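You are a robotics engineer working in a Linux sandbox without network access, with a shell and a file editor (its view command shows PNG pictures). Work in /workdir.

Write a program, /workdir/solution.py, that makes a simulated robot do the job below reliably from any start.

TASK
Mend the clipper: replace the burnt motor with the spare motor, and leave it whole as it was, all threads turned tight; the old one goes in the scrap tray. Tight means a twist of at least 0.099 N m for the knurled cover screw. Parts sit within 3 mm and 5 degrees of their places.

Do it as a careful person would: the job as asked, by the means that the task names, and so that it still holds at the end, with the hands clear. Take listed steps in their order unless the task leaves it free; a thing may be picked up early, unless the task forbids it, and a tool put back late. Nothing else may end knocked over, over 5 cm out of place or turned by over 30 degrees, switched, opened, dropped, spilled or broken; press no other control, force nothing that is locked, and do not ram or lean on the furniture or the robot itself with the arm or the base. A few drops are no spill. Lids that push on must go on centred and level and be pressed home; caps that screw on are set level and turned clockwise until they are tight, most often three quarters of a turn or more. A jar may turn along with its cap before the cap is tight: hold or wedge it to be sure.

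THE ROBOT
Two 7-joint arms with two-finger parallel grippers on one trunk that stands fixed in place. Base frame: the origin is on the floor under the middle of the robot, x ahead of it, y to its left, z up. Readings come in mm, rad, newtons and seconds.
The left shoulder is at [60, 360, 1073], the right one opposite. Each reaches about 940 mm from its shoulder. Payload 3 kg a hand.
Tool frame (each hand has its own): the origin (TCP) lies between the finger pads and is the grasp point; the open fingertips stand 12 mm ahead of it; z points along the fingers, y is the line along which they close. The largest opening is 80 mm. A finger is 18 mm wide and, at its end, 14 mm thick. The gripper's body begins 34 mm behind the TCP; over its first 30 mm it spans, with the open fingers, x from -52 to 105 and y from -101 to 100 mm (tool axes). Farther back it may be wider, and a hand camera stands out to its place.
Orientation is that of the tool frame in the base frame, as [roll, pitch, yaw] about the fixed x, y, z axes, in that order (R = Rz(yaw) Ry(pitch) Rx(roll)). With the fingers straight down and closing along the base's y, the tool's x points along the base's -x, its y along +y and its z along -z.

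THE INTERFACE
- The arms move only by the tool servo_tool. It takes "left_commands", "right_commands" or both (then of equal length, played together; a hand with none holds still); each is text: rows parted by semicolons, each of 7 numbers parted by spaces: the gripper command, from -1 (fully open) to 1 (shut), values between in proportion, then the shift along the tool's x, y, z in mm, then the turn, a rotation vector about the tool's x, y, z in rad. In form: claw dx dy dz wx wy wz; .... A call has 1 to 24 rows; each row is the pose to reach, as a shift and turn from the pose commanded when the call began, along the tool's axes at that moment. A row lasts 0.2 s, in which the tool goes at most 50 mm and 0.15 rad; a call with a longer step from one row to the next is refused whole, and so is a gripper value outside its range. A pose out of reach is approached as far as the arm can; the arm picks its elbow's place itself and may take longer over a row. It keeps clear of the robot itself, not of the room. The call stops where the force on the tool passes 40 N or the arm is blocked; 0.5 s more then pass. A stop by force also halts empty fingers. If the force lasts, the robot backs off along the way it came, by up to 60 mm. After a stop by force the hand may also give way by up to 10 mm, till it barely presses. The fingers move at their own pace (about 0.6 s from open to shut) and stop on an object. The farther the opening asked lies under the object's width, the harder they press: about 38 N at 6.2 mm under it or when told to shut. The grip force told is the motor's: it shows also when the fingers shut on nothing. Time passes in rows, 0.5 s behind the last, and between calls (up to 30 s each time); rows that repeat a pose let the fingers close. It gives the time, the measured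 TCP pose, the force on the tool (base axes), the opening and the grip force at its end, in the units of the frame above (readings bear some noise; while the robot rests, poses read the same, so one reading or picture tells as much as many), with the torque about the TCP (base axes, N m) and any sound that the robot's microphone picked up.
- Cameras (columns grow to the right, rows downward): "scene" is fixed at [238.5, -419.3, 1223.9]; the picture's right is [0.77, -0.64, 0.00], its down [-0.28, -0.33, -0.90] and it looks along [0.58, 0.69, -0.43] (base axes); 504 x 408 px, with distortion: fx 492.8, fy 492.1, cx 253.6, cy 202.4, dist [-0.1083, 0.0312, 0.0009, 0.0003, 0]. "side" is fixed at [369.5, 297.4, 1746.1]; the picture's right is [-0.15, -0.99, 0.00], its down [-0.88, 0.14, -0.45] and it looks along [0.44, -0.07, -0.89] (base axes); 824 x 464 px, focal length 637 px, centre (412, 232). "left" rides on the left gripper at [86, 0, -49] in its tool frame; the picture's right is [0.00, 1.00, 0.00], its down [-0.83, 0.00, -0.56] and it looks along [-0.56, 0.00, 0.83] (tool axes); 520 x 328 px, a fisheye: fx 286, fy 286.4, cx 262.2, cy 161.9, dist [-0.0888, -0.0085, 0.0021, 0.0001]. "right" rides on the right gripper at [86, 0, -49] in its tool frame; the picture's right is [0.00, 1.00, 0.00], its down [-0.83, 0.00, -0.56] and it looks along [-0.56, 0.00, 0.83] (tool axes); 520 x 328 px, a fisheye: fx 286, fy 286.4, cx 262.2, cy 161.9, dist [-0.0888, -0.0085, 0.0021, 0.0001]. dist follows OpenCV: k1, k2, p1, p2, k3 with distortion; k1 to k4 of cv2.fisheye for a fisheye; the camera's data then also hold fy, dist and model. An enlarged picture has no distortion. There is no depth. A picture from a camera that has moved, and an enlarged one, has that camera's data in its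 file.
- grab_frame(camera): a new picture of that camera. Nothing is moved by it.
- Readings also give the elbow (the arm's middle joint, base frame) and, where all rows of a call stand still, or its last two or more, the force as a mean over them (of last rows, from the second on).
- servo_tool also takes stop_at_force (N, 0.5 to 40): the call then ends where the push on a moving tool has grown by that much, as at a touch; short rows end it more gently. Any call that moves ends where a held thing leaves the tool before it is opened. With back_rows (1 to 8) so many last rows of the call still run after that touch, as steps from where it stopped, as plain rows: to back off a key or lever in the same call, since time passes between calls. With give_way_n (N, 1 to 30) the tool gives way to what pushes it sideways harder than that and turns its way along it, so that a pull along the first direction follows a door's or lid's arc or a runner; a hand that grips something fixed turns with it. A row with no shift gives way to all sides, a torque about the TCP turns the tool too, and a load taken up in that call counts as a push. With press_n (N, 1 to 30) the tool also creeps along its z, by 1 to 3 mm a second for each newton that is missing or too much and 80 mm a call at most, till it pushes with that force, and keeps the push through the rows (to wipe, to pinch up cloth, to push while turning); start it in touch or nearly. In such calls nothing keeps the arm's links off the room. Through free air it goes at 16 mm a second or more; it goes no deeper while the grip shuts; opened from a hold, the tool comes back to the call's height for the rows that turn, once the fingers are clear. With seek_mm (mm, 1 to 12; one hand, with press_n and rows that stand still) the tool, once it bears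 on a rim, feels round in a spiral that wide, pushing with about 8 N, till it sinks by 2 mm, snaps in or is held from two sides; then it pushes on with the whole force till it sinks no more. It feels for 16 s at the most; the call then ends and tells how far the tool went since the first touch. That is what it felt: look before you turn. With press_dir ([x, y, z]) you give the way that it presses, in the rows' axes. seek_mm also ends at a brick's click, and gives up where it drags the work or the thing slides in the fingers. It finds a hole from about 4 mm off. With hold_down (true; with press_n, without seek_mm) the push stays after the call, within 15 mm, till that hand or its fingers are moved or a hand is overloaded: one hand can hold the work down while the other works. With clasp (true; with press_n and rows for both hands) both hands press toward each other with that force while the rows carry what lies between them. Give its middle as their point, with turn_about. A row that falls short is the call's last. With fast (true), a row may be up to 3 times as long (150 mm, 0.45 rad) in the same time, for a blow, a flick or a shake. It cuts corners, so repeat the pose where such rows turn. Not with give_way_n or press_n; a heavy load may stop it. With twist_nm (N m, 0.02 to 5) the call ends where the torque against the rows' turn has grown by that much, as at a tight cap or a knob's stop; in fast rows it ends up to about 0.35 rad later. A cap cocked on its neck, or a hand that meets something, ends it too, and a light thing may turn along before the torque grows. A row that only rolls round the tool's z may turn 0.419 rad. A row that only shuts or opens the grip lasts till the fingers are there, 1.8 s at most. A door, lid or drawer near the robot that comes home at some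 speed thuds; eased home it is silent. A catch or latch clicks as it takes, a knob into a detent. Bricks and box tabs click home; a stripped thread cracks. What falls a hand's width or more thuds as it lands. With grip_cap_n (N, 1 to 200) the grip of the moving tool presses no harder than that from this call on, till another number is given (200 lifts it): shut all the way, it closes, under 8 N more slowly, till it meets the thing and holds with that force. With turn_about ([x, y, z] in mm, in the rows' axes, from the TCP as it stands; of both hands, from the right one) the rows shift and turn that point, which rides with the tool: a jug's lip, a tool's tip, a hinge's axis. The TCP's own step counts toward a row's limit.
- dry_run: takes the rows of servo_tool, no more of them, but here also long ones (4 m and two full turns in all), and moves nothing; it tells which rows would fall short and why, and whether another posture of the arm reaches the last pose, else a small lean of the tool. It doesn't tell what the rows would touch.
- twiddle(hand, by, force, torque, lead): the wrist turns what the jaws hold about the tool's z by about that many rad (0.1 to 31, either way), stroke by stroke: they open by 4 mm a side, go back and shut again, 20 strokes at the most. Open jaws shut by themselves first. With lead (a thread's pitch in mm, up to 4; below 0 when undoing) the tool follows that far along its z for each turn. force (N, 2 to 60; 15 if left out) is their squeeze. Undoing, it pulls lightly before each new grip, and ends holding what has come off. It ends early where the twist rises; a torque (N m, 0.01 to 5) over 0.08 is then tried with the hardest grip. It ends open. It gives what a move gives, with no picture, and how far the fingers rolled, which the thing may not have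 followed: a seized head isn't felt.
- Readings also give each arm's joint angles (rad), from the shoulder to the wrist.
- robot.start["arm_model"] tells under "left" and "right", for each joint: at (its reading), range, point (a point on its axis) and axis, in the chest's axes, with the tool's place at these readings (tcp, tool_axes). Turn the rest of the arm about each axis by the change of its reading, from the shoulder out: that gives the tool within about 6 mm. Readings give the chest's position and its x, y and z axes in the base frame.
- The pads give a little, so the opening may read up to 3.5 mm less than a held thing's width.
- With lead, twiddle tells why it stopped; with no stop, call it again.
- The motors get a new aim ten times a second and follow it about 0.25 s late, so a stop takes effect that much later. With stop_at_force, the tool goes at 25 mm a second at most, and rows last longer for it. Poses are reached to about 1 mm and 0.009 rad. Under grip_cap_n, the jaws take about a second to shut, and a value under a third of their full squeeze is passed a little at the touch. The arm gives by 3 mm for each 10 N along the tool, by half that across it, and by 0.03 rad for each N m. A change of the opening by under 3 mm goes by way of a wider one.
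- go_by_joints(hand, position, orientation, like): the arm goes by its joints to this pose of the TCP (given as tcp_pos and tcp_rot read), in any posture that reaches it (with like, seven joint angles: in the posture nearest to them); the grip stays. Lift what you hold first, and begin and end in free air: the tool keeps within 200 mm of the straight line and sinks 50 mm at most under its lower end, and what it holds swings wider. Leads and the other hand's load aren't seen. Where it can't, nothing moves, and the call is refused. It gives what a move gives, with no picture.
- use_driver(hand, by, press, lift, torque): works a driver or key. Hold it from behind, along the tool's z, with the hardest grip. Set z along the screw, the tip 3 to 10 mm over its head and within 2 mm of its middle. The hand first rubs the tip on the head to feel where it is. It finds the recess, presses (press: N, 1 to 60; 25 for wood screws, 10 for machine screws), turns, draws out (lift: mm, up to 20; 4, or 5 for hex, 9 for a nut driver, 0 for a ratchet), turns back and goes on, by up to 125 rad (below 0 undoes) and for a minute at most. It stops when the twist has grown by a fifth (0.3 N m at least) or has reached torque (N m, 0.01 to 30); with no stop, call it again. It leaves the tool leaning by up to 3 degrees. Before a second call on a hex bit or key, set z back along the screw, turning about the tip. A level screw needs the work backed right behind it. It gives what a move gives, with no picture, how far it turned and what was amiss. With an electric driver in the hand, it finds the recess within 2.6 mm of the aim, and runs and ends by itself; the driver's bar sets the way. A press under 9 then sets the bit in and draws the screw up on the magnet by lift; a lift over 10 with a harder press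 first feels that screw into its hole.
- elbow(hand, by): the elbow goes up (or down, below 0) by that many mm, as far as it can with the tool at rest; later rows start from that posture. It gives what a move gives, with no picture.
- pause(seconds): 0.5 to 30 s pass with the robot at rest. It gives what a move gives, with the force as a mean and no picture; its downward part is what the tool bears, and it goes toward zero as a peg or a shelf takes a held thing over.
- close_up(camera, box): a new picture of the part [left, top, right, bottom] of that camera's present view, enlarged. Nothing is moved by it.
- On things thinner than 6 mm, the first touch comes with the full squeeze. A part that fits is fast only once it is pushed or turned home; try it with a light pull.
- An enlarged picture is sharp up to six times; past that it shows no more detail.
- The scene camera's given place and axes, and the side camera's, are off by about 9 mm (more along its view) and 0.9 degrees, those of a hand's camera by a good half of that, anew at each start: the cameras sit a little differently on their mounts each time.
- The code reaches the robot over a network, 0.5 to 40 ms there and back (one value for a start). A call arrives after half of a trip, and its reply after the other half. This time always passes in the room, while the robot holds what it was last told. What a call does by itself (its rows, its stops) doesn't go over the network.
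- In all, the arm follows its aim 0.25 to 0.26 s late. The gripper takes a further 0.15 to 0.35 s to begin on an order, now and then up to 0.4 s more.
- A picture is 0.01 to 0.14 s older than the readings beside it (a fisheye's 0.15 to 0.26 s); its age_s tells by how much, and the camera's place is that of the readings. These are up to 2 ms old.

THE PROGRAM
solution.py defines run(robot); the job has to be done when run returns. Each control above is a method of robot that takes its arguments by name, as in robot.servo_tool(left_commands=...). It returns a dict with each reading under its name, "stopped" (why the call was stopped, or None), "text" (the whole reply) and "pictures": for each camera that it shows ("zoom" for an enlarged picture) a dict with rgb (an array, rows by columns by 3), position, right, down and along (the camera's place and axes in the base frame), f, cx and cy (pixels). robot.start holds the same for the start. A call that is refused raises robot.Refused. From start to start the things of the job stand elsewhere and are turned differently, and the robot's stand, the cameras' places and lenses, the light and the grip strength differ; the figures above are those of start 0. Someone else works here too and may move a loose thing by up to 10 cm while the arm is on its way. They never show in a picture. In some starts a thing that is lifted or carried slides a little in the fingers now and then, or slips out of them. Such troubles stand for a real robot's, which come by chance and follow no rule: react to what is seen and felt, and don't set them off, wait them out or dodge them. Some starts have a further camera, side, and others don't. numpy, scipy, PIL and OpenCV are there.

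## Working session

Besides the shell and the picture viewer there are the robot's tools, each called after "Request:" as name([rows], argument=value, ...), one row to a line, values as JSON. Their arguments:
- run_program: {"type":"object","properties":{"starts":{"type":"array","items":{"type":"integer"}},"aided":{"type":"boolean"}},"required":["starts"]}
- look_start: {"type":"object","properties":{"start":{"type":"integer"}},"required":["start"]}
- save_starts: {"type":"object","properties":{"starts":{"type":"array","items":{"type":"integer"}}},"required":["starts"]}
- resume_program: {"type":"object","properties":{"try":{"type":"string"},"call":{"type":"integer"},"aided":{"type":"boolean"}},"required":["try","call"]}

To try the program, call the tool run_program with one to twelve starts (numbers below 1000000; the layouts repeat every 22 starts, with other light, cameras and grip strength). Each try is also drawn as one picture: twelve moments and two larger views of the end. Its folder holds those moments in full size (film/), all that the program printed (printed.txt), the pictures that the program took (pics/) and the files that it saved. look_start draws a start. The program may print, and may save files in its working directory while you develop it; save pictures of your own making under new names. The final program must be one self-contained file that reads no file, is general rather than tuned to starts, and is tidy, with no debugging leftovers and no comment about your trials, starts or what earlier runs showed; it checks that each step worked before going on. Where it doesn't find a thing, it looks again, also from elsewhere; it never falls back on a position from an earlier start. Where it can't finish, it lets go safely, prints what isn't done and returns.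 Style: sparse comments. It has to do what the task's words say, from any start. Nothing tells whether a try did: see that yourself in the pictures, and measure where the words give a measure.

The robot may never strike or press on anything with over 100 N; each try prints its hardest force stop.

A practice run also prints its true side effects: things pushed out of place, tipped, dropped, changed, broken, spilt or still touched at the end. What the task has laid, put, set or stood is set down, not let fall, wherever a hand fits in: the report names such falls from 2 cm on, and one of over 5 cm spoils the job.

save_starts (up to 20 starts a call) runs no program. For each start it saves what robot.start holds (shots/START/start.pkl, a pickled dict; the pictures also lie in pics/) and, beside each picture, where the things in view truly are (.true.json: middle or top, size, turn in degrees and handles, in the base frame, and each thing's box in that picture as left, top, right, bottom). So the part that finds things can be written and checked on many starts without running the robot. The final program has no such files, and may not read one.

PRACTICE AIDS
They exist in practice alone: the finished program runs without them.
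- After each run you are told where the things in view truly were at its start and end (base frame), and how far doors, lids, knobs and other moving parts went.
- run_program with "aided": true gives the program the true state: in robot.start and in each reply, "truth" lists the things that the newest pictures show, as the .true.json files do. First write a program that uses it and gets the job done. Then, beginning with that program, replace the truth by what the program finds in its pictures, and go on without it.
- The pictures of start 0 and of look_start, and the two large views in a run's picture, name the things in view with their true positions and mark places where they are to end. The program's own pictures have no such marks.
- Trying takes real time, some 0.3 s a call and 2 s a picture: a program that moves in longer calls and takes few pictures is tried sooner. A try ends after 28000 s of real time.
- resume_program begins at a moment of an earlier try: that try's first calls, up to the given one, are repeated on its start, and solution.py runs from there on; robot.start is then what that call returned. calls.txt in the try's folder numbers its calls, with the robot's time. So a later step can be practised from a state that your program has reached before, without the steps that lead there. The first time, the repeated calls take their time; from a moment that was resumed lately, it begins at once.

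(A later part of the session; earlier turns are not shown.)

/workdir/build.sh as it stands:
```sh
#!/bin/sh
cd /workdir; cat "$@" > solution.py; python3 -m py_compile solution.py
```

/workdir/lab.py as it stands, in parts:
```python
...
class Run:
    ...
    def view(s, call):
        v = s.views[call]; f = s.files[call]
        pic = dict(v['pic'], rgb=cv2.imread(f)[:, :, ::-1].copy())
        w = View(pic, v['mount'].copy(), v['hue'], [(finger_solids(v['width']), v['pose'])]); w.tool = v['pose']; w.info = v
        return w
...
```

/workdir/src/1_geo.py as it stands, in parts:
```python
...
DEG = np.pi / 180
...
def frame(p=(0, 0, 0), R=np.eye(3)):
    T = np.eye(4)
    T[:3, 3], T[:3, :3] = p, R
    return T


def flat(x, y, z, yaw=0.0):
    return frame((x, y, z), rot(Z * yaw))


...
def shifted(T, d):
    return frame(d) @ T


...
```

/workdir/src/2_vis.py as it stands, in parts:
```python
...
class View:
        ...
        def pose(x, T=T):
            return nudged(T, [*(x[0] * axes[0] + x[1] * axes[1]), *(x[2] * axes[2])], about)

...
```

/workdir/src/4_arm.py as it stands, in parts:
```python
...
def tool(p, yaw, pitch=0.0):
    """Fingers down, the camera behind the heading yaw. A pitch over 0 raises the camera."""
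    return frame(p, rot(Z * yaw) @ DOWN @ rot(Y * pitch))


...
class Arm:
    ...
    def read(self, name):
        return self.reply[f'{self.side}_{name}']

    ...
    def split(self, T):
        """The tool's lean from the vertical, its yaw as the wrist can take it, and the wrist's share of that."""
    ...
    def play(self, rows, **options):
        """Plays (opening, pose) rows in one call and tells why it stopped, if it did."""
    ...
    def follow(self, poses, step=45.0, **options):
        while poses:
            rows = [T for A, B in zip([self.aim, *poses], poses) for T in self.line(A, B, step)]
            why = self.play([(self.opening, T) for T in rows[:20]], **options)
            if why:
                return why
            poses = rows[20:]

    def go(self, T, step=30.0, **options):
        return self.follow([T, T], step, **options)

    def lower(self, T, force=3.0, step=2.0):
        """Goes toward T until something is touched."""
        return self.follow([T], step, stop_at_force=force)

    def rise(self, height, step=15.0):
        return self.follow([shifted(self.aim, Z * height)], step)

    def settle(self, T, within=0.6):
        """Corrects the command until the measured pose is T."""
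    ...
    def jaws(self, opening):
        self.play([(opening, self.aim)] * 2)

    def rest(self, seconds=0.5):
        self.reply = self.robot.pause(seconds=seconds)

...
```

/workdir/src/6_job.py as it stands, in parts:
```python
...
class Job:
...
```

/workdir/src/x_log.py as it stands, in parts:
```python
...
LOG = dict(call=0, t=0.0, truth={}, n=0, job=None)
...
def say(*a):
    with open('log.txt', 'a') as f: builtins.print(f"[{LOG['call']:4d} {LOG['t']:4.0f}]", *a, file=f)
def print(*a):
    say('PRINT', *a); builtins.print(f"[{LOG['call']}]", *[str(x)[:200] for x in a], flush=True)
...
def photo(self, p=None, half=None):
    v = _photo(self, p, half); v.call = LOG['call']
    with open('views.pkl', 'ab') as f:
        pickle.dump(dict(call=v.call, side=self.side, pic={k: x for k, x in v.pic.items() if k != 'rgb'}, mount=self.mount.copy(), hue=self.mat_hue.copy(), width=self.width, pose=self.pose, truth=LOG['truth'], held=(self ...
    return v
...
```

```bash
cd /workdir && ./lg 027 14 300 520 170
```

```text
[300 420] ! left [699.8 279.6 779.8] w 14.9 touch 
[302 421] see check_grasp screw 0.82 at [699.5 279.62 765.56] yaw -75.2 tilt 0.3 d [-1.85 0.16 9.07] true [699.0, 280.0, 766.0] 53.0 tilt 1 pic 302
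[311 430] ! left [700.5 279.3 772.3] w 14.9 touch 
[315 434] see recheck screw 0.94 at [699.8 279.24 758.69] yaw -75.8 tilt 0.0 d [-0.01 -0.5 0.] true [700.0, 279.0, 758.0] 53.0 tilt 0 pic 315
[315 434] plan cover 3: left grasp [0. 0. 17.] lean 0 yaw -90 goal [590. 310. 741.99] -90 spare 257 hand 24
[315 434] pick left cover
[318 439] see recheck cover 0.53 at [689.61 119.3 777.61] yaw -89.8 tilt 0.0 d [-0.36 -0.45 0.] true [690.0, 120.0, 778.0] -90.0 tilt 0 pic 318
[322 445] holds w 45.0 grip 44.7 at [689.3 118.9 780.2]
[325 449] load 0.38
[326 450] put cover mat tcp [590. 309.6 759.2]
[329 455] see check_grasp cover 0.63 at [591.5 310.37 785.85] yaw -89.8 tilt 0.5 d [0. -0.84 9.63] true [592.0, 311.0, 786.0] -90.0 tilt 1 pic 329
[329 455] PRINT cover: it slid in the fingers
[329 455] plan cover 2: left grasp [0.34 0. 17.77] lean 0 yaw -90 goal [590. 310. 741.99] -90 spare 257 hand 25
[329 455] put cover mat tcp [590. 309.66 759.76]
[332 459] see check_grasp cover 0.61 at [590.1 310.21 785.95] yaw -90.2 tilt 0.0 d [-0. -0.68 9.48] true [590.0, 311.0, 787.0] -91.0 tilt 1 pic 332
[334 464] ! left [589.7 309.2 759.8] w 45.0 touch 
[338 468] see recheck cover 0.76 at [589.34 310.71 756.61] yaw -90.7 tilt 0.0 d [-0.66 0.71 0.] true [589.0, 311.0, 757.0] -91.0 tilt 0 pic 338
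[344 478] see refit_clipper clipper 0.70 at [690.6 119.49 768.17] yaw -89.8 tilt 0.0 d [0.62 0.34 0.] true [690.0, 106.0, 768.0] -90.0 tilt 0 pic 341
[344 478] refit True [689.57 104.98 741.99] -90.1 true [690.0, 106.0, 768.0] -90.0 tilt 0 [341, 344]
[344 478] plan clamp 11: left grasp [0. 0. 24.5] lean 0 yaw -90 goal [590. 175. 741.99] -90 spare 230 hand 15
[344 478] pick left clamp
[347 482] see recheck clamp 0.89 at [689.52 105.78 769.84] yaw -89.9 tilt 0.0 d [-0.05 0.8 0.] true [690.0, 105.0, 770.0] -90.0 tilt 0 pic 347
[350 487] holds w 34.0 grip 45.3 at [690. 105.4 778.5]
[353 490] ! left [689.6 105.5 778.] w 34.0 | heard pop 
[354 490] ! left [689.8 105.4 778.1] w 34.0 | heard snap 
[356 492] ! left [689.4 105.5 778.3] w 34.0 | heard pop 
[357 495] ! left [690.3 105.5 783.2] w 34.0 | heard snap 
[358 496] ! left [690.2 105.7 786.3] w 34.0 | heard pop 
[359 498] load 0.05
[360 499] put clamp mat tcp [590. 174.62 766.5]
[363 503] see check_grasp clamp 0.64 at [589.23 176.24 787.89] yaw -90.4 tilt 1.1 d [0. 0.7 9.47] true [589.0, 176.0, 788.0] -91.0 tilt 0 pic 363
[365 508] ! left [589.9 175.6 766.4] w 34.0 touch 
[369 512] see recheck clamp 0.88 at [589.7 175.92 757.84] yaw -90.7 tilt 0.0 d [-0.3 0.92 0.] true [590.0, 175.0, 758.0] -91.0 tilt 0 pic 369
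[369 512] plan yoke 11: left grasp [0. 0. 22.5] lean 0 yaw -90 goal [605. 445. 741.99] -90 spare 239 hand 29
[369 512] pick left yoke
[372 516] see recheck yoke 0.78 at [690.65 73.05 765.99] yaw -89.4 tilt 0.0 d [1.14 1.07 0.] true [691.0, 72.0, 766.0] -90.0 tilt 0 pic 372
[375 521] holds w 25.5 grip 44.9 at [691. 72.9 775.8]
[378 525] load 0.08
[379 526] put yoke mat tcp [605. 444.85 763.8]
[382 531] see check_grasp yoke 0.93 at [606.18 446.75 782.74] yaw -90.0 tilt 0.7 d [-0. 0.83 9.78] true [606.0, 446.0, 783.0] -90.0 tilt 0 pic 382
[384 536] ! left [605.9 444.6 763.6] w 25.5 touch 
[388 540] see recheck yoke 0.92 at [605.17 445.3 753.99] yaw -90.0 tilt 0.0 d [0.17 0.3 0.] true [605.0, 445.0, 754.0] -90.0 tilt 0 pic 388
[388 540] plan burnt motor 16: left grasp [0. 0. 23.] lean 20 yaw -75 goal [648.16 -216.54 745.99] -75 spare 22 hand 30
[388 540] pick left burnt motor
[391 545] see recheck burnt motor 0.75 at [690.35 96.2 763.99] yaw -89.4 tilt 0.0 d [0.8 0.22 0.] true [691.0, 96.0, 764.0] -89.0 tilt 0 pic 391
[398 553] holds w 25.3 grip 45.3 at [688.8 104.6 777.5]
[401 557] load 0.78
[402 558] put burnt motor tray tcp [648.31 -217.11 769.5]
[405 563] see check_grasp burnt motor 0.73 at [652.18 -225.65 785.73] yaw -75.0 tilt 0.3 d [-0.43 1.61 8.01] true [653.0, -227.0, 786.0] -74.0 tilt 2 pic 405
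[407 565] see recheck scrap tray 0.49 at [650.27 -224.75 752.99] yaw 90.0 tilt 0.0 d [-0.21 0.49 0.] true [650.0, -225.0, 753.0] -90.0 tilt 0 pic 407
[409 569] ! left [650.3 -217.8 769.6] w 25.0 touch 
[413 573] see recheck burnt motor 0.75 at [652.33 -226.71 755.99] yaw -74.2 tilt 0.0 d [1.86 -1.47 0.] true [653.0, -227.0, 756.0] -74.0 tilt 0 pic 413
[419 584] see refit_clipper clipper 0.69 at [691.46 118.09 768.17] yaw -89.9 tilt 0.0 d [1.86 -1.29 0.] true [690.0, 104.0, 768.0] -90.0 tilt 0 pic 416
[419 584] refit True [690.42 103.55 741.99] -89.8 true [690.0, 104.0, 768.0] -90.0 tilt 0 [416, 419]
[419 584] plan spare motor none
[419 584] plan spare motor 16: right grasp [0. 0. 15.] lean 10 yaw 90 goal [589.97 4. 741.99] -90 spare 165 hand 21
[419 584] pick right spare motor
[423 594] see recheck spare motor 0.75 at [789.1 -56.35 751.99] yaw -117.7 tilt 0.0 d [-1.31 -0.6 0.] true [790.0, -56.0, 752.0] -118.0 tilt 0 pic 423
[427 602] holds w 25.4 grip 44.4 at [793.1 -48.7 756.8]
[428 603] put spare motor between tcp [589.97 3.63 756.8]
[431 607] see check_grasp spare motor 0.69 at [590.45 -6.04 782.47] yaw -89.6 tilt 0.5 d [0.01 0.03 11.64] true [590.0, -6.0, 783.0] -89.0 tilt 1 pic 431
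[433 612] ! right [590.3 2.9 757.] w 25.4 touch 
[437 616] see recheck spare motor 0.73 at [590.29 -5.83 751.99] yaw -89.3 tilt 0.0 d [0.29 -0.83 0.] true [590.0, -5.0, 752.0] -89.0 tilt 0 pic 437
[437 616] plan spare motor 4: left grasp [0. 0. 22.] lean 0 yaw -90 goal [690.42 103.55 753.99] -90 spare 115 hand 24
[437 616] pick left spare motor
[441 625] see recheck spare motor 0.82 at [590.48 -5.3 751.99] yaw -89.2 tilt 0.0 d [0.19 0.53 0.] true [590.0, -5.0, 752.0] -89.0 tilt 0 pic 441
[444 630] holds w 25.2 grip 44.9 at [591.7 4. 763.5]
[445 631] put spare motor seat tcp [690.41 103.83 775.5]
[446 634] ! left [689.8 105.3 805.] w 0.1 the held thing left the tool; the commanded pose is now the measured one 
[447 636] hunt spare motor
[453 649] see identify spare motor 0.04 at [868.45 -30.81 769.99] yaw -28.9 tilt 90.0 d [13.95 -4.31 18.] true [620.0, 55.0, 752.0] -102.0 tilt 0 pic 453
[456 659] see identify spare motor 0.04 at [838.85 -32.46 755.49] yaw -1.1 tilt 90.0 d [-5.65 -3.96 3.5] true [620.0, 55.0, 752.0] -102.0 tilt 0 pic 456
[462 681] see identify spare motor 0.83 at [619.67 54.56 751.99] yaw -102.1 tilt 0.0 d [1.17 -1.94 0.] true [620.0, 55.0, 752.0] -102.0 tilt 0 pic 462
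[462 681] PRINT spare motor: it slipped from the fingers
[462 681] plan spare motor 16: left grasp [0. -1.71 23.9] lean 7 yaw -90 goal [690.42 103.55 753.99] -90 spare 137 hand 23
[462 681] pick left spare motor
[465 694] see recheck spare motor 0.79 at [619.48 54.93 751.99] yaw -102.0 tilt 0.0 d [-0.19 0.37 0.] true [620.0, 55.0, 752.0] -102.0 tilt 0 pic 465
[469 700] holds w 25.0 grip 44.7 at [619.4 64.4 766.8]
[470 701] put spare motor seat tcp [688.59 103.79 778.83]
[473 704] see check_grasp spare motor 0.73 at [690.23 95.47 794.58] yaw -89.9 tilt 0.3 d [0.29 1.8 7.27] true [690.0, 95.0, 795.0] -90.0 tilt 0 pic 473
[476 710] ! left [689.2 101.7 783.4] w 24.2 touch 
[476 710] TEST spare motor (1.5, 0) give d [2.09 0.6 4.57] turn [-0.23 -0.08 -0.05] F [0.4, -0.6, 0.5] 2.0s touch 
[479 713] see check_grasp spare motor 0.52 at [691.95 90.31 783.75] yaw -91.1 tilt 10.3 d [0.08 0.46 7.02] true [692.0, 91.0, 784.0] -91.0 tilt 10 pic 479
[479 713] true [690.0, 104.0, 768.0] -90.0 tilt 0
[482 719] ! left [685.9 102. 780.4] w 24.2 touch 
[482 719] TEST spare motor (0, -2.5) give d [0.27 -2.72 -0.6] turn [0.17 -0.19 -0.08] F [-0.1, -0.8, 0.1] 2.8s touch 
[485 722] see check_grasp spare motor 0.59 at [687.78 94.44 778.94] yaw -89.8 tilt 0.7 d [0.31 2.54 7.58] true [688.0, 95.0, 780.0] -90.0 tilt 0 pic 485
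[485 722] true [690.0, 105.0, 768.0] -90.0 tilt 0
[493 730] ! left [686.5 101.5 790.1] w 4.9 touch 
[494 732] TEST spare motor (-1.5, 0) touch [-1.78, -1.23, 9.17] d [-0.73 0.08 8.2] turn [-0.11 -0.48 -0.02] F [-1.2, -0.5, 9.6] 2.8s 
[495 748] TEST spare motor (-1.5, 0) seek d [3.44 -10.93 6.2] turn [0.06 -0.48 -0.7] F [1.2, 0.2, 4.6] 19.1s 
[495 748] ['the left tool went since the first touch: [-11.0, -4.1, -1.9]']
[499 752] hunt spare motor
[505 766] see identify spare motor 0.41 at [845.69 245.8 769.99] yaw 90.7 tilt 90.0 d [12.19 11.8 18.] true [689.0, 94.0, 764.0] -90.0 tilt 0 pic 505
[508 777] see identify spare motor 0.05 at [803.11 -19.62 755.49] yaw 17.1 tilt 90.0 d [-14.89 11.88 3.5] true [689.0, 94.0, 764.0] -90.0 tilt 0 pic 508
[514 797] see identify spare motor 0.20 at [944.21 -13.44 755.49] yaw 90.2 tilt 90.0 d [-15.29 4.56 3.5] true [689.0, 94.0, 764.0] -90.0 tilt 0 pic 514
[517 809] see identify spare motor 0.23 at [603.35 448.69 769.99] yaw 89.9 tilt 90.0 d [-1.15 7.19 18.] true [689.0, 94.0, 764.0] -90.0 tilt 0 pic 517
```

View /workdir/runs/027_start2/film.png

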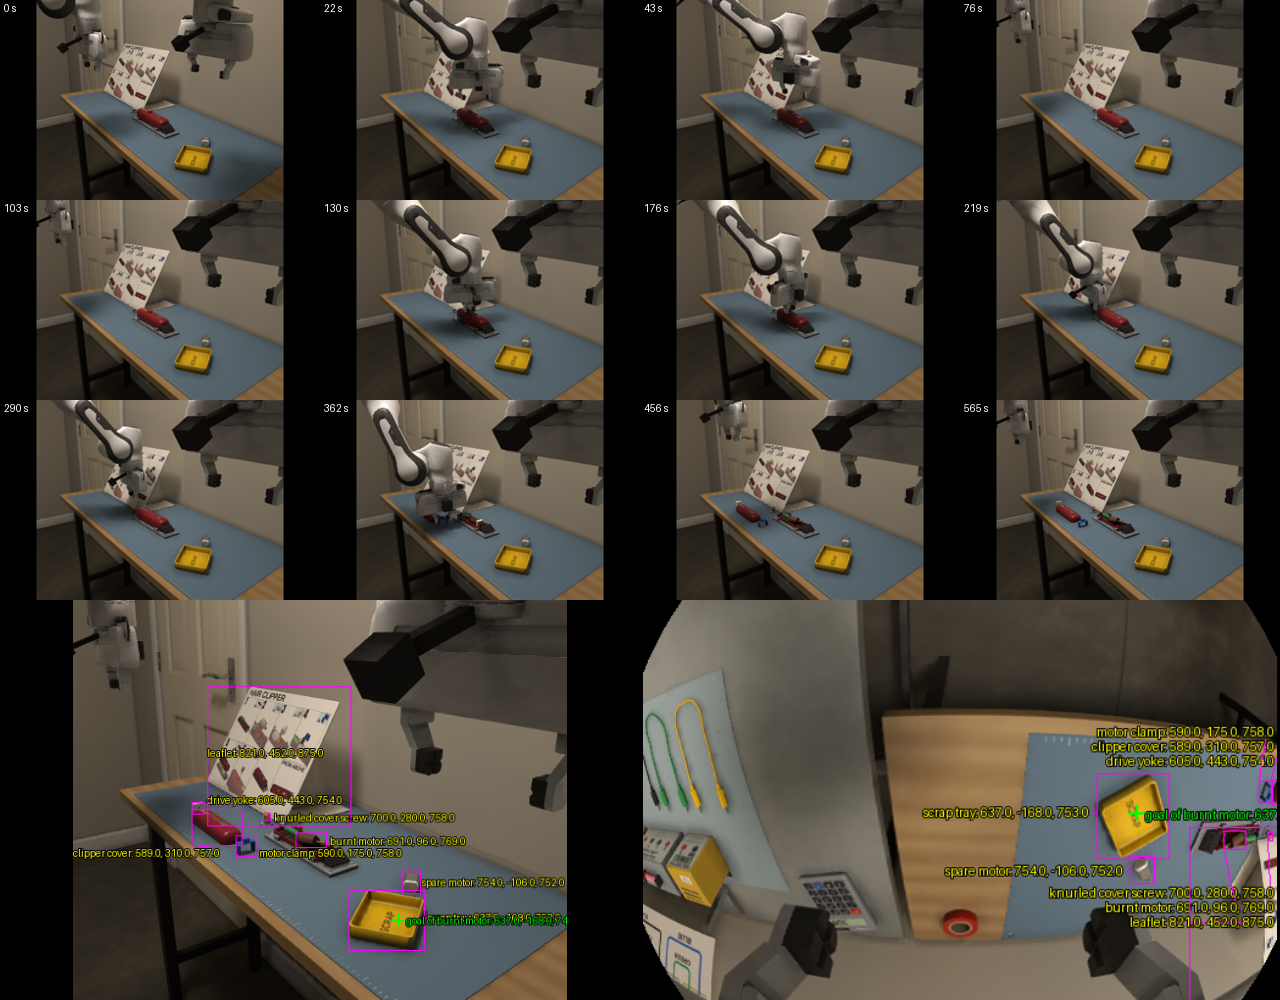

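```bash
cd /workdir
cat > src/x_grip.py <<'E'


def _run(robot):
    job = Job(robot); arm = job.right
    def truth():
        arm.photo(); t = LOG['truth']['spare motor']; return np.array(t['centre']), t['yaw'] * DEG, t.get('tilt')
    arm.go(tool((600, -150, 950), 0))
    c, yaw, _ = truth()
    for cap, zm in [(200, 21), (200, 23), (200, 24.5), (200, 26), (200, 27.5), (12, 21), (12, 23), (12, 24.5), (12, 26), (12, 27.5)]:
        M = flat(c[0], c[1], 742, yaw) @ frame(-X * 9)
        T = min((M @ tool((0, 0, zm), a) for a in (0, np.pi)), key=lambda T: abs(arm.split(T)[2]))
        arm.opening = 42
        arm.go(shifted(T, Z * 25)); arm.settle(shifted(T, Z * 25)); arm.go(T, 4); arm.settle(T, 0.4)
        arm.play([(0, arm.aim)] * 6, grip_cap_n=cap)
        z0, w0 = arm.pose[2, 3] - 742, arm.width
        arm.rise(6, 2); c1, _, t1 = truth(); z1, w1 = arm.pose[2, 3], arm.width
        A = arm.aim; arm.follow([shifted(A, -X * 60), shifted(A, -X * 60), A, A], 30); arm.rest(4)
        c2, _, t2 = truth(); z2, w2 = arm.pose[2, 3], arm.width
        say(f'TEST cap {cap} zm {z0:.1f} w {w0} {w1} {w2} F {arm.read("gripper_force")} tcp over axis {z0 - 10:.1f} {z1 - c1[2]:.1f} {z2 - c2[2]:.1f} tilt {t1} {t2}')
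        arm.lower(shifted(T, -Z * 2)); arm.jaws(42); arm.rise(30); c, yaw, _ = truth()
E
./build.sh src/[0-9]_*.py src/x_log.py src/x_grip.py
```

```text
(no output)
```

Request:
run_program(starts=[14,2,0,5], aided=true)

```text
start 14: the program ran to its end; ended at 245 s after 187 calls; force stops 0; side effects: none; picture: runs/028_start14/film.png
truly, at the start (base frame, mm): spare motor middle [790.0, -56.0, 752.0], turned -118.0 degrees; clipper cover middle [690.0, 120.0, 778.0], turned -90.0 degrees; knurled cover screw middle [690.0, 134.0, 790.0], turned -90.0 degrees; scrap tray top [650.0, -225.0, 746.0], turned -90.0 degrees; scrap tray middle [650.0, -225.0, 753.0], turned -90.0 degrees; hair clipper body middle [690.0, 105.0, 768.0], turned -90.0 degrees; leaflet middle [811.0, 446.0, 875.0], turned -89.0 degrees; insulating tape middle [870.0, -420.0, 749.0], turned -90.0 degrees
truly, at the end (base frame, mm): spare motor middle [796.0, -60.0, 752.0], turned -114.0 degrees; clipper cover middle [690.0, 120.0, 778.0], turned -90.0 degrees; knurled cover screw middle [690.0, 134.0, 790.0], turned -90.0 degrees; scrap tray top [650.0, -225.0, 746.0], turned -90.0 degrees; hair clipper body middle [690.0, 105.0, 768.0], turned -90.0 degrees; scrap tray middle [650.0, -225.0, 753.0], turned -90.0 degrees; leaflet middle [811.0, 446.0, 875.0], turned -89.0 degrees; insulating tape middle [870.0, -420.0, 749.0], turned -90.0 degrees

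start 2: the program ran to its end; ended at 247 s after 203 calls; force stops 1, the hardest at 40 N; side effects: none; picture: runs/028_start2/film.png
truly, at the start (base frame, mm): spare motor middle [754.0, -106.0, 752.0], turned 39.0 degrees; clipper cover middle [690.0, 120.0, 778.0], turned -90.0 degrees; knurled cover screw middle [690.0, 134.0, 790.0], turned -90.0 degrees; scrap tray top [637.0, -168.0, 746.0], turned 33.0 degrees; scrap tray middle [637.0, -168.0, 753.0], turned 33.0 degrees; hair clipper body middle [690.0, 105.0, 768.0], turned -90.0 degrees; insulating tape middle [870.0, -420.0, 749.0], turned -90.0 degrees; leaflet middle [821.0, 452.0, 875.0], turned -91.0 degrees
truly, at the end (base frame, mm): spare motor middle [729.0, -107.0, 752.0], turned 26.0 degrees; clipper cover middle [690.0, 120.0, 778.0], turned -90.0 degrees; knurled cover screw middle [690.0, 134.0, 790.0], turned -90.0 degrees; scrap tray top [617.0, -177.0, 746.0], turned 42.0 degrees; scrap tray middle [617.0, -177.0, 753.0], turned 42.0 degrees; hair clipper body middle [690.0, 105.0, 768.0], turned -90.0 degrees; insulating tape middle [870.0, -420.0, 749.0], turned -90.0 degrees; leaflet middle [821.0, 452.0, 875.0], turned -91.0 degrees

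start 0: the program ran to its end; ended at 254 s after 208 calls; force stops 1, the hardest at 40 N; side effects: none; picture: runs/028_start0/film.png
truly, at the start (base frame, mm): spare motor middle [762.0, -89.0, 752.0], turned 55.0 degrees; clipper cover middle [790.0, 220.0, 778.0], turned -90.0 degrees; knurled cover screw middle [790.0, 234.0, 790.0], turned -90.0 degrees; scrap tray top [876.0, 8.0, 746.0], turned 37.0 degrees; hair clipper body middle [790.0, 205.0, 768.0], turned -90.0 degrees
truly, at the end (base frame, mm): spare motor middle [763.0, -90.0, 752.0], turned 56.0 degrees; clipper cover middle [790.0, 220.0, 778.0], turned -90.0 degrees; knurled cover screw middle [790.0, 234.0, 790.0], turned -90.0 degrees; scrap tray top [876.0, 8.0, 746.0], turned 37.0 degrees; scrap tray middle [876.0, 8.0, 753.0], turned 37.0 degrees; hair clipper body middle [790.0, 205.0, 768.0], turned -90.0 degrees; insulating tape middle [970.0, -320.0, 749.0], turned -90.0 degrees

start 5: the program ran to its end; ended at 360 s after 331 calls; force stops 0; side effects: none; picture: runs/028_start5/film.png
truly, at the start (base frame, mm): spare motor middle [805.0, 10.0, 752.0], turned 121.0 degrees; clipper cover middle [690.0, 120.0, 778.0], turned -90.0 degrees; knurled cover screw middle [690.0, 134.0, 790.0], turned -90.0 degrees; scrap tray top [602.0, -99.0, 746.0], turned -173.0 degrees; leaflet middle [846.0, 457.0, 875.0], turned -90.0 degrees; scrap tray middle [602.0, -99.0, 753.0], turned -173.0 degrees; hair clipper body middle [690.0, 105.0, 768.0], turned -90.0 degrees
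truly, at the end (base frame, mm): spare motor middle [805.0, 10.0, 752.0], turned 121.0 degrees; clipper cover middle [690.0, 120.0, 778.0], turned -90.0 degrees; knurled cover screw middle [690.0, 134.0, 790.0], turned -90.0 degrees; scrap tray top [602.0, -99.0, 746.0], turned -173.0 degrees; hair clipper body middle [690.0, 105.0, 768.0], turned -90.0 degrees; scrap tray middle [602.0, -99.0, 753.0], turned -173.0 degrees; leaflet middle [846.0, 457.0, 875.0], turned -90.0 degrees; insulating tape middle [870.0, -420.0, 749.0], turned -90.0 degrees
```

```bash
cd /workdir; for s in 14 2 0 5; do echo == $s; grep -h "TEST\|left the\|Error" runs/028_start$s/log.txt | cut -c1-150; done
```

```text
== 14
[  18   24] TEST cap 200 zm 21.3 w 25.4 25.4 25.4 F 45.4 tcp over axis 11.3 10.9 11.5 tilt 0 0
[  40   50] TEST cap 200 zm 22.8 w 25.2 25.2 25.2 F 45.1 tcp over axis 12.8 13.1 13.0 tilt 1 1
[  58   73] TEST cap 200 zm 24.4 w 24.9 24.9 24.8 F 44.6 tcp over axis 14.4 14.3 14.3 tilt 0 0
[  81  100] TEST cap 200 zm 32.0 w 0.1 0.1 0.1 F 31.5 tcp over axis 22.0 22.2 23.3 tilt 0 0
[  96  121] TEST cap 200 zm 32.0 w 0.3 0.3 0.3 F 29.9 tcp over axis 22.0 23.3 25.0 tilt 0 0
[ 112  143] TEST cap 12 zm 21.3 w 26.2 26.2 26.2 F 9.1 tcp over axis 11.3 11.5 11.2 tilt 0 0
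[ 135  173] TEST cap 12 zm 22.9 w 25.9 25.9 25.9 F 8.0 tcp over axis 12.9 13.3 12.5 tilt 0 0
[ 151  195] TEST cap 12 zm 24.5 w 25.6 25.6 25.6 F 7.6 tcp over axis 14.5 14.8 15.2 tilt 0 1
[ 167  218] TEST cap 12 zm 25.6 w 25.1 25.2 25.1 F 7.7 tcp over axis 15.6 15.6 15.7 tilt 0 0
[ 182  240] TEST cap 12 zm 27.1 w 24.3 24.3 24.2 F 9.8 tcp over axis 17.1 16.5 17.0 tilt 0 0
== 2
[  20   25] TEST cap 200 zm 21.0 w 25.6 25.6 25.6 F 41.9 tcp over axis 11.0 11.7 11.0 tilt 0 0
[  45   52] TEST cap 200 zm 23.9 w 25.1 25.1 25.1 F 42.3 tcp over axis 13.9 13.4 13.7 tilt 1 1
[  60   72] TEST cap 200 zm 24.9 w 24.9 24.9 24.9 F 42.4 tcp over axis 14.9 14.1 14.9 tilt 0 0
[  80   96] TEST cap 200 zm 27.0 w 23.9 23.9 0.0 F 32.3 tcp over axis 17.0 16.8 22.2 tilt 6 0
[  81   97]    ! right [ 745.9 -112.4  774.2] w 0.0 stopped in row 1 (right hand): the held thing left the tool; the commanded pose is now the measure
[ 100  119] TEST cap 200 zm 32.1 w 0.0 0.0 0.0 F 32.2 tcp over axis 22.1 27.0 28.0 tilt 0 0
[ 122  145] TEST cap 12 zm 20.3 w 25.9 25.9 23.6 F 8.8 tcp over axis 10.3 10.2 17.6 tilt 0 0
[ 144  171] TEST cap 12 zm 23.2 w 25.8 25.8 25.8 F 9.0 tcp over axis 13.2 13.4 13.0 tilt 0 0
[ 161  194] TEST cap 12 zm 24.8 w 25.4 25.4 25.4 F 11.2 tcp over axis 14.8 15.1 14.5 tilt 0 0
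[ 177  213]    ! right [ 727.6 -105.9  774.2] w 11.2 stopped in row 8 (right hand): the held thing left the tool; the commanded pose is now the measur
[ 180  218] TEST cap 12 zm 26.2 w 24.9 24.9 0.0 F 5.5 tcp over axis 16.2 15.9 22.3 tilt 0 0
[ 198  242] TEST cap 12 zm 27.9 w 23.7 23.7 23.7 F 8.7 tcp over axis 17.9 17.8 17.7 tilt 0 0
== 0
[  16   22] TEST cap 200 zm 21.4 w 25.6 25.6 25.6 F 37.9 tcp over axis 11.4 11.7 11.5 tilt 0 0
[  35   45] TEST cap 200 zm 23.3 w 25.3 25.3 25.3 F 37.9 tcp over axis 13.3 12.3 13.0 tilt 1 1
[  56   70] TEST cap 200 zm 23.8 w 25.1 25.1 25.1 F 37.7 tcp over axis 13.8 14.2 14.1 tilt 0 0
[  74   93] TEST cap 200 zm 25.5 w 24.6 24.6 24.6 F 38.5 tcp over axis 15.5 15.2 15.4 tilt 0 0
[  94  117] TEST cap 200 zm 32.3 w 0.0 0.0 0.0 F 26.1 tcp over axis 22.3 24.5 23.1 tilt 0 0
[ 121  147] TEST cap 12 zm 20.8 w 25.9 25.9 25.9 F 10.9 tcp over axis 10.8 11.1 11.1 tilt 0 0
[ 141  172] TEST cap 12 zm 23.8 w 25.6 25.6 25.6 F 10.9 tcp over axis 13.8 13.8 13.9 tilt 0 0
[ 164  199] TEST cap 12 zm 24.8 w 25.6 25.6 25.6 F 10.7 tcp over axis 14.8 15.1 15.0 tilt 0 0
[ 186  226] TEST cap 12 zm 25.3 w 25.2 25.2 25.2 F 9.2 tcp over axis 15.3 15.7 15.1 tilt 0 0
[ 203  249] TEST cap 12 zm 27.3 w 23.9 23.9 23.9 F 10.6 tcp over axis 17.3 17.4 17.9 tilt 0 0
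== 5
[  25   29] TEST cap 200 zm 52.7 w 0.0 0.0 0.0 F 35.1 tcp over axis 42.7 48.2 47.9 tilt 0 0
[  55   61] TEST cap 200 zm 58.6 w 0.0 0.0 0.0 F 36.6 tcp over axis 48.6 54.8 54.1 tilt 0 0
[  88   95] TEST cap 200 zm 59.2 w 0.2 0.2 0.2 F 33.8 tcp over axis 49.2 56.1 55.6 tilt 0 0
[ 121  130] TEST cap 200 zm 61.6 w 0.0 0.0 0.0 F 37.0 tcp over axis 51.6 57.2 56.8 tilt 0 0
[ 154  165] TEST cap 200 zm 62.6 w 0.0 0.0 0.0 F 36.7 tcp over axis 52.6 59.6 58.7 tilt 0 0
[ 187  202] TEST cap 12 zm 60.0 w 0.0 0.0 0.0 F 0.1 tcp over axis 50.0 55.3 55.7 tilt 0 0
[ 222  240] TEST cap 12 zm 57.7 w 0.3 0.3 0.3 F 0.1 tcp over axis 47.7 53.0 53.1 tilt 0 0
[ 255  277] TEST cap 12 zm 58.0 w 0.1 0.1 0.1 F 20.2 tcp over axis 48.0 54.2 54.3 tilt 0 0
[ 287  312] TEST cap 12 zm 61.0 w 0.3 0.3 0.3 F 0.1 tcp over axis 51.0 56.4 55.9 tilt 0 0
[ 320  349] TEST cap 12 zm 62.2 w 0.3 0.3 0.3 F 0.1 tcp over axis 52.2 57.5 58.5 tilt 0 0
```

```bash
cd /workdir
cat lab.py; ls runs/027_start14/pics | sed -n '1,200p' | grep zoom.png | tr '\n' ' '; python3 - <<'E'
from PIL import Image
import glob
fs=['runs/027_start14/pics/416_zoom.png','runs/027_start14/pics/419_zoom.png','runs/027_start14/pics/441_zoom.png','runs/027_start14/pics/391_zoom.png']
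import os
print([os.path.exists(f) for f in fs], os.listdir('runs/027_start14/pics')[:8])
E
```

```text
import pickle, glob, sys, time
sys.path.insert(0,'/workdir')
for f in sorted(glob.glob('/workdir/src/[0-9]_*.py')): exec(compile(open(f).read(), f, 'exec'))
from dev import *
def load(path):
    shots, truth = pickle.load(open(path + '/shots.pkl', 'rb'))
    mounts = {'l': np.zeros(6), 'r': np.zeros(6)}; V = {}; hues = mounts['hues'] = {'l': np.zeros(2), 'r': np.zeros(2)}
    for tag, pic, T, w, off in shots:
        v = View(pic, mounts['r' if tag[0] == 'r' else 'l'], hues['r' if tag[0] == 'r' else 'l'], [(finger_solids(w), T)]); v.tool = T; v.off = off
        V.setdefault(tag, []).append(v)
    return V, truth, mounts
import os
PARTS = {p.name: p for p in (SCREW, COVER, CLAMP, YOKE, BURNT, SPARE, STAND, TRAY, BODY)}
TRUE_NAME = {SCREW: 'knurled cover screw', COVER: 'clipper cover', CLAMP: 'motor clamp', YOKE: 'drive yoke', BURNT: 'burnt motor', SPARE: 'spare motor', STAND: 'screw stand', TRAY: 'scrap tray', BODY: 'hair clipper body'}
def unpickle(f):
    out = []
    with open(f, 'rb') as h:
        while True:
            try: out.append(pickle.load(h))
            except EOFError: return out
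class Run:
    def __init__(s, run, start):
        s.dir = f'/workdir/runs/{run:03d}_start{start}'
        s.views = {v['call']: v for v in unpickle(s.dir + '/views.pkl')}
        fs = sorted((f for f in glob.glob(s.dir + '/pics/*.png') if not os.path.basename(f).startswith('000')), key=lambda f: int(os.path.basename(f).split('_')[0]))
        s.files = dict(zip(s.views, fs[-len(s.views):]))
        s.matches = unpickle(s.dir + '/matches.pkl')
    def view(s, call):
        v = s.views[call]; f = s.files[call]
        pic = dict(v['pic'], rgb=cv2.imread(f)[:, :, ::-1].copy())
        w = View(pic, v['mount'].copy(), v['hue'], [(finger_solids(v['width']), v['pose'])]); w.tool = v['pose']; w.info = v
        return w
def recal(R):
    cs = [c for c in R.views if c < 27 and R.files[c].endswith('zoom.png') and R.views[c]['side'] == 'left'][:6]
    mount = R.views[[c for c in R.views if c > cs[-1]][0]]['mount'].copy(); old = mount.copy()
    V = [R.view(c) for c in cs]
    for v in V: v.mount = mount
    s, body = calibrate(V, pickle.load(open(R.dir + '/bench.pkl', 'rb'))[1]['clipper'], True)
    print('recal', round(s, 2), old, '->', mount, body[:3, 3])
    return mount, body
013_zoom.png 017_zoom.png 021_zoom.png 025_zoom.png 029_zoom.png 033_zoom.png 038_zoom.png 042_zoom.png 046_zoom.png 050_zoom.png 055_zoom.png 061_zoom.png 065_zoom.png 069_zoom.png 074_zoom.png 151_zoom.png 160_zoom.png 167_zoom.png 176_zoom.png 183_zoom.png 191_zoom.png 198_zoom.png 205_zoom.png 213_zoom.png 220_zoom.png 231_zoom.png 237_zoom.png 246_zoom.png 254_zoom.png 266_zoom.png 274_zoom.png 280_zoom.png 288_zoom.png 293_zoom.png 305_zoom.png 316_zoom.png 325_zoom.png 332_zoom.png 341_zoom.png 355_zoom.png 358_zoom.png 370_zoom.png 373_zoom.png 379_zoom.png 383_zoom.png 386_zoom.png 389_zoom.png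 406_zoom.png 412_zoom.png 415_zoom.png 426_zoom.png 432_zoom.png 435_zoom.png 450_zoom.png 452_zoom.png 458_zoom.png 461_zoom.png 465_zoom.png 469_zoom.png 477_zoom.png 484_zoom.png 488_zoom.png 501_zoom.png 504_zoom.png 510_zoom.png 514_zoom.png 522_zoom.png 528_zoom.png 534_zoom.png 548_zoom.png 555_zoom.png 559_zoom.png 565_zoom.png 568_zoom.png 575_zoom.png 585_zoom.png 589_zoom.png [False, False, False, False] ['458_zoom.json', '507_left.png', '176_zoom.json', '477_zoom.json', '050_zoom.json', '316_zoom.json', '534_zoom.png', '484_zoom.json']
```

```bash
cd /workdir && cat dev.py | head -40; cat > /tmp/a.py <<'E'
from lab import *
R=Run(27,14)
ims=[R.view(c).rgb for c in (416,419,441,391,423,413)]
im=np.vstack([np.hstack(ims[:3]),np.hstack(ims[3:])])
im=np.clip((im/255.)**0.7*300,0,255).astype(np.uint8)
cv2.imwrite('/workdir/v/a.png',im[:,:,::-1])
E
./py /tmp/a.py
```

```text
import json, glob, cv2, numpy as np
np.set_printoptions(precision=2, suppress=True, linewidth=150)
def loadpic(f):
    f = f[:-4] if f.endswith('.png') else f
    pic = json.load(open(f + '.json')); pic['rgb'] = cv2.imread(f + '.png')[:, :, ::-1].copy(); return pic
def draw(items, gain=1.6):
    ims = {}
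    for view, solids, T, others in items:
        if id(view) not in ims: ims[id(view)] = np.clip(255 * (view.rgb[:, :, ::-1] / 255.) ** (1 / gain), 0, 255).astype(np.uint8).copy()
        im = ims[id(view)]
        P, uv, n, w = view.contour(solids, T, others)
        for u, k in zip(uv, w):
            cv2.circle(im, (int(u[0] * 16), int(u[1] * 16)), 14, (0, 255, 0) if k > 0.5 else (255, 255, 0), -1, cv2.LINE_AA, 4)
    return list(ims.values())
def sheet(ims, cols=3, w=520, out='/workdir/v/a.png'):
    ims = [cv2.resize(i, (w, int(w * i.shape[0] / i.shape[1])), interpolation=cv2.INTER_AREA) for i in ims]
    rows = []
    for i in range(0, len(ims), cols):
        r = ims[i:i + cols]; c = np.zeros((max(x.shape[0] for x in r), w * cols, 3), np.uint8)
        for j, x in enumerate(r): c[:x.shape[0], j * w:(j + 1) * w] = x
        rows.append(c)
    cv2.imwrite(out, np.vstack(rows))
OFF0 = np.array([.27, -1.03, 1.6]); M0 = np.array([5.0, 2.95, 6.1, .55, .85, .52])
def pic0(run, n):
    pic = loadpic(f'/workdir/runs/{run:03d}_start0/pics/{n:03d}_zoom'); pic['position'] = np.array(pic['position']) - OFF0; return pic
def SC(*s): return np.diag([*s, 1.])
```

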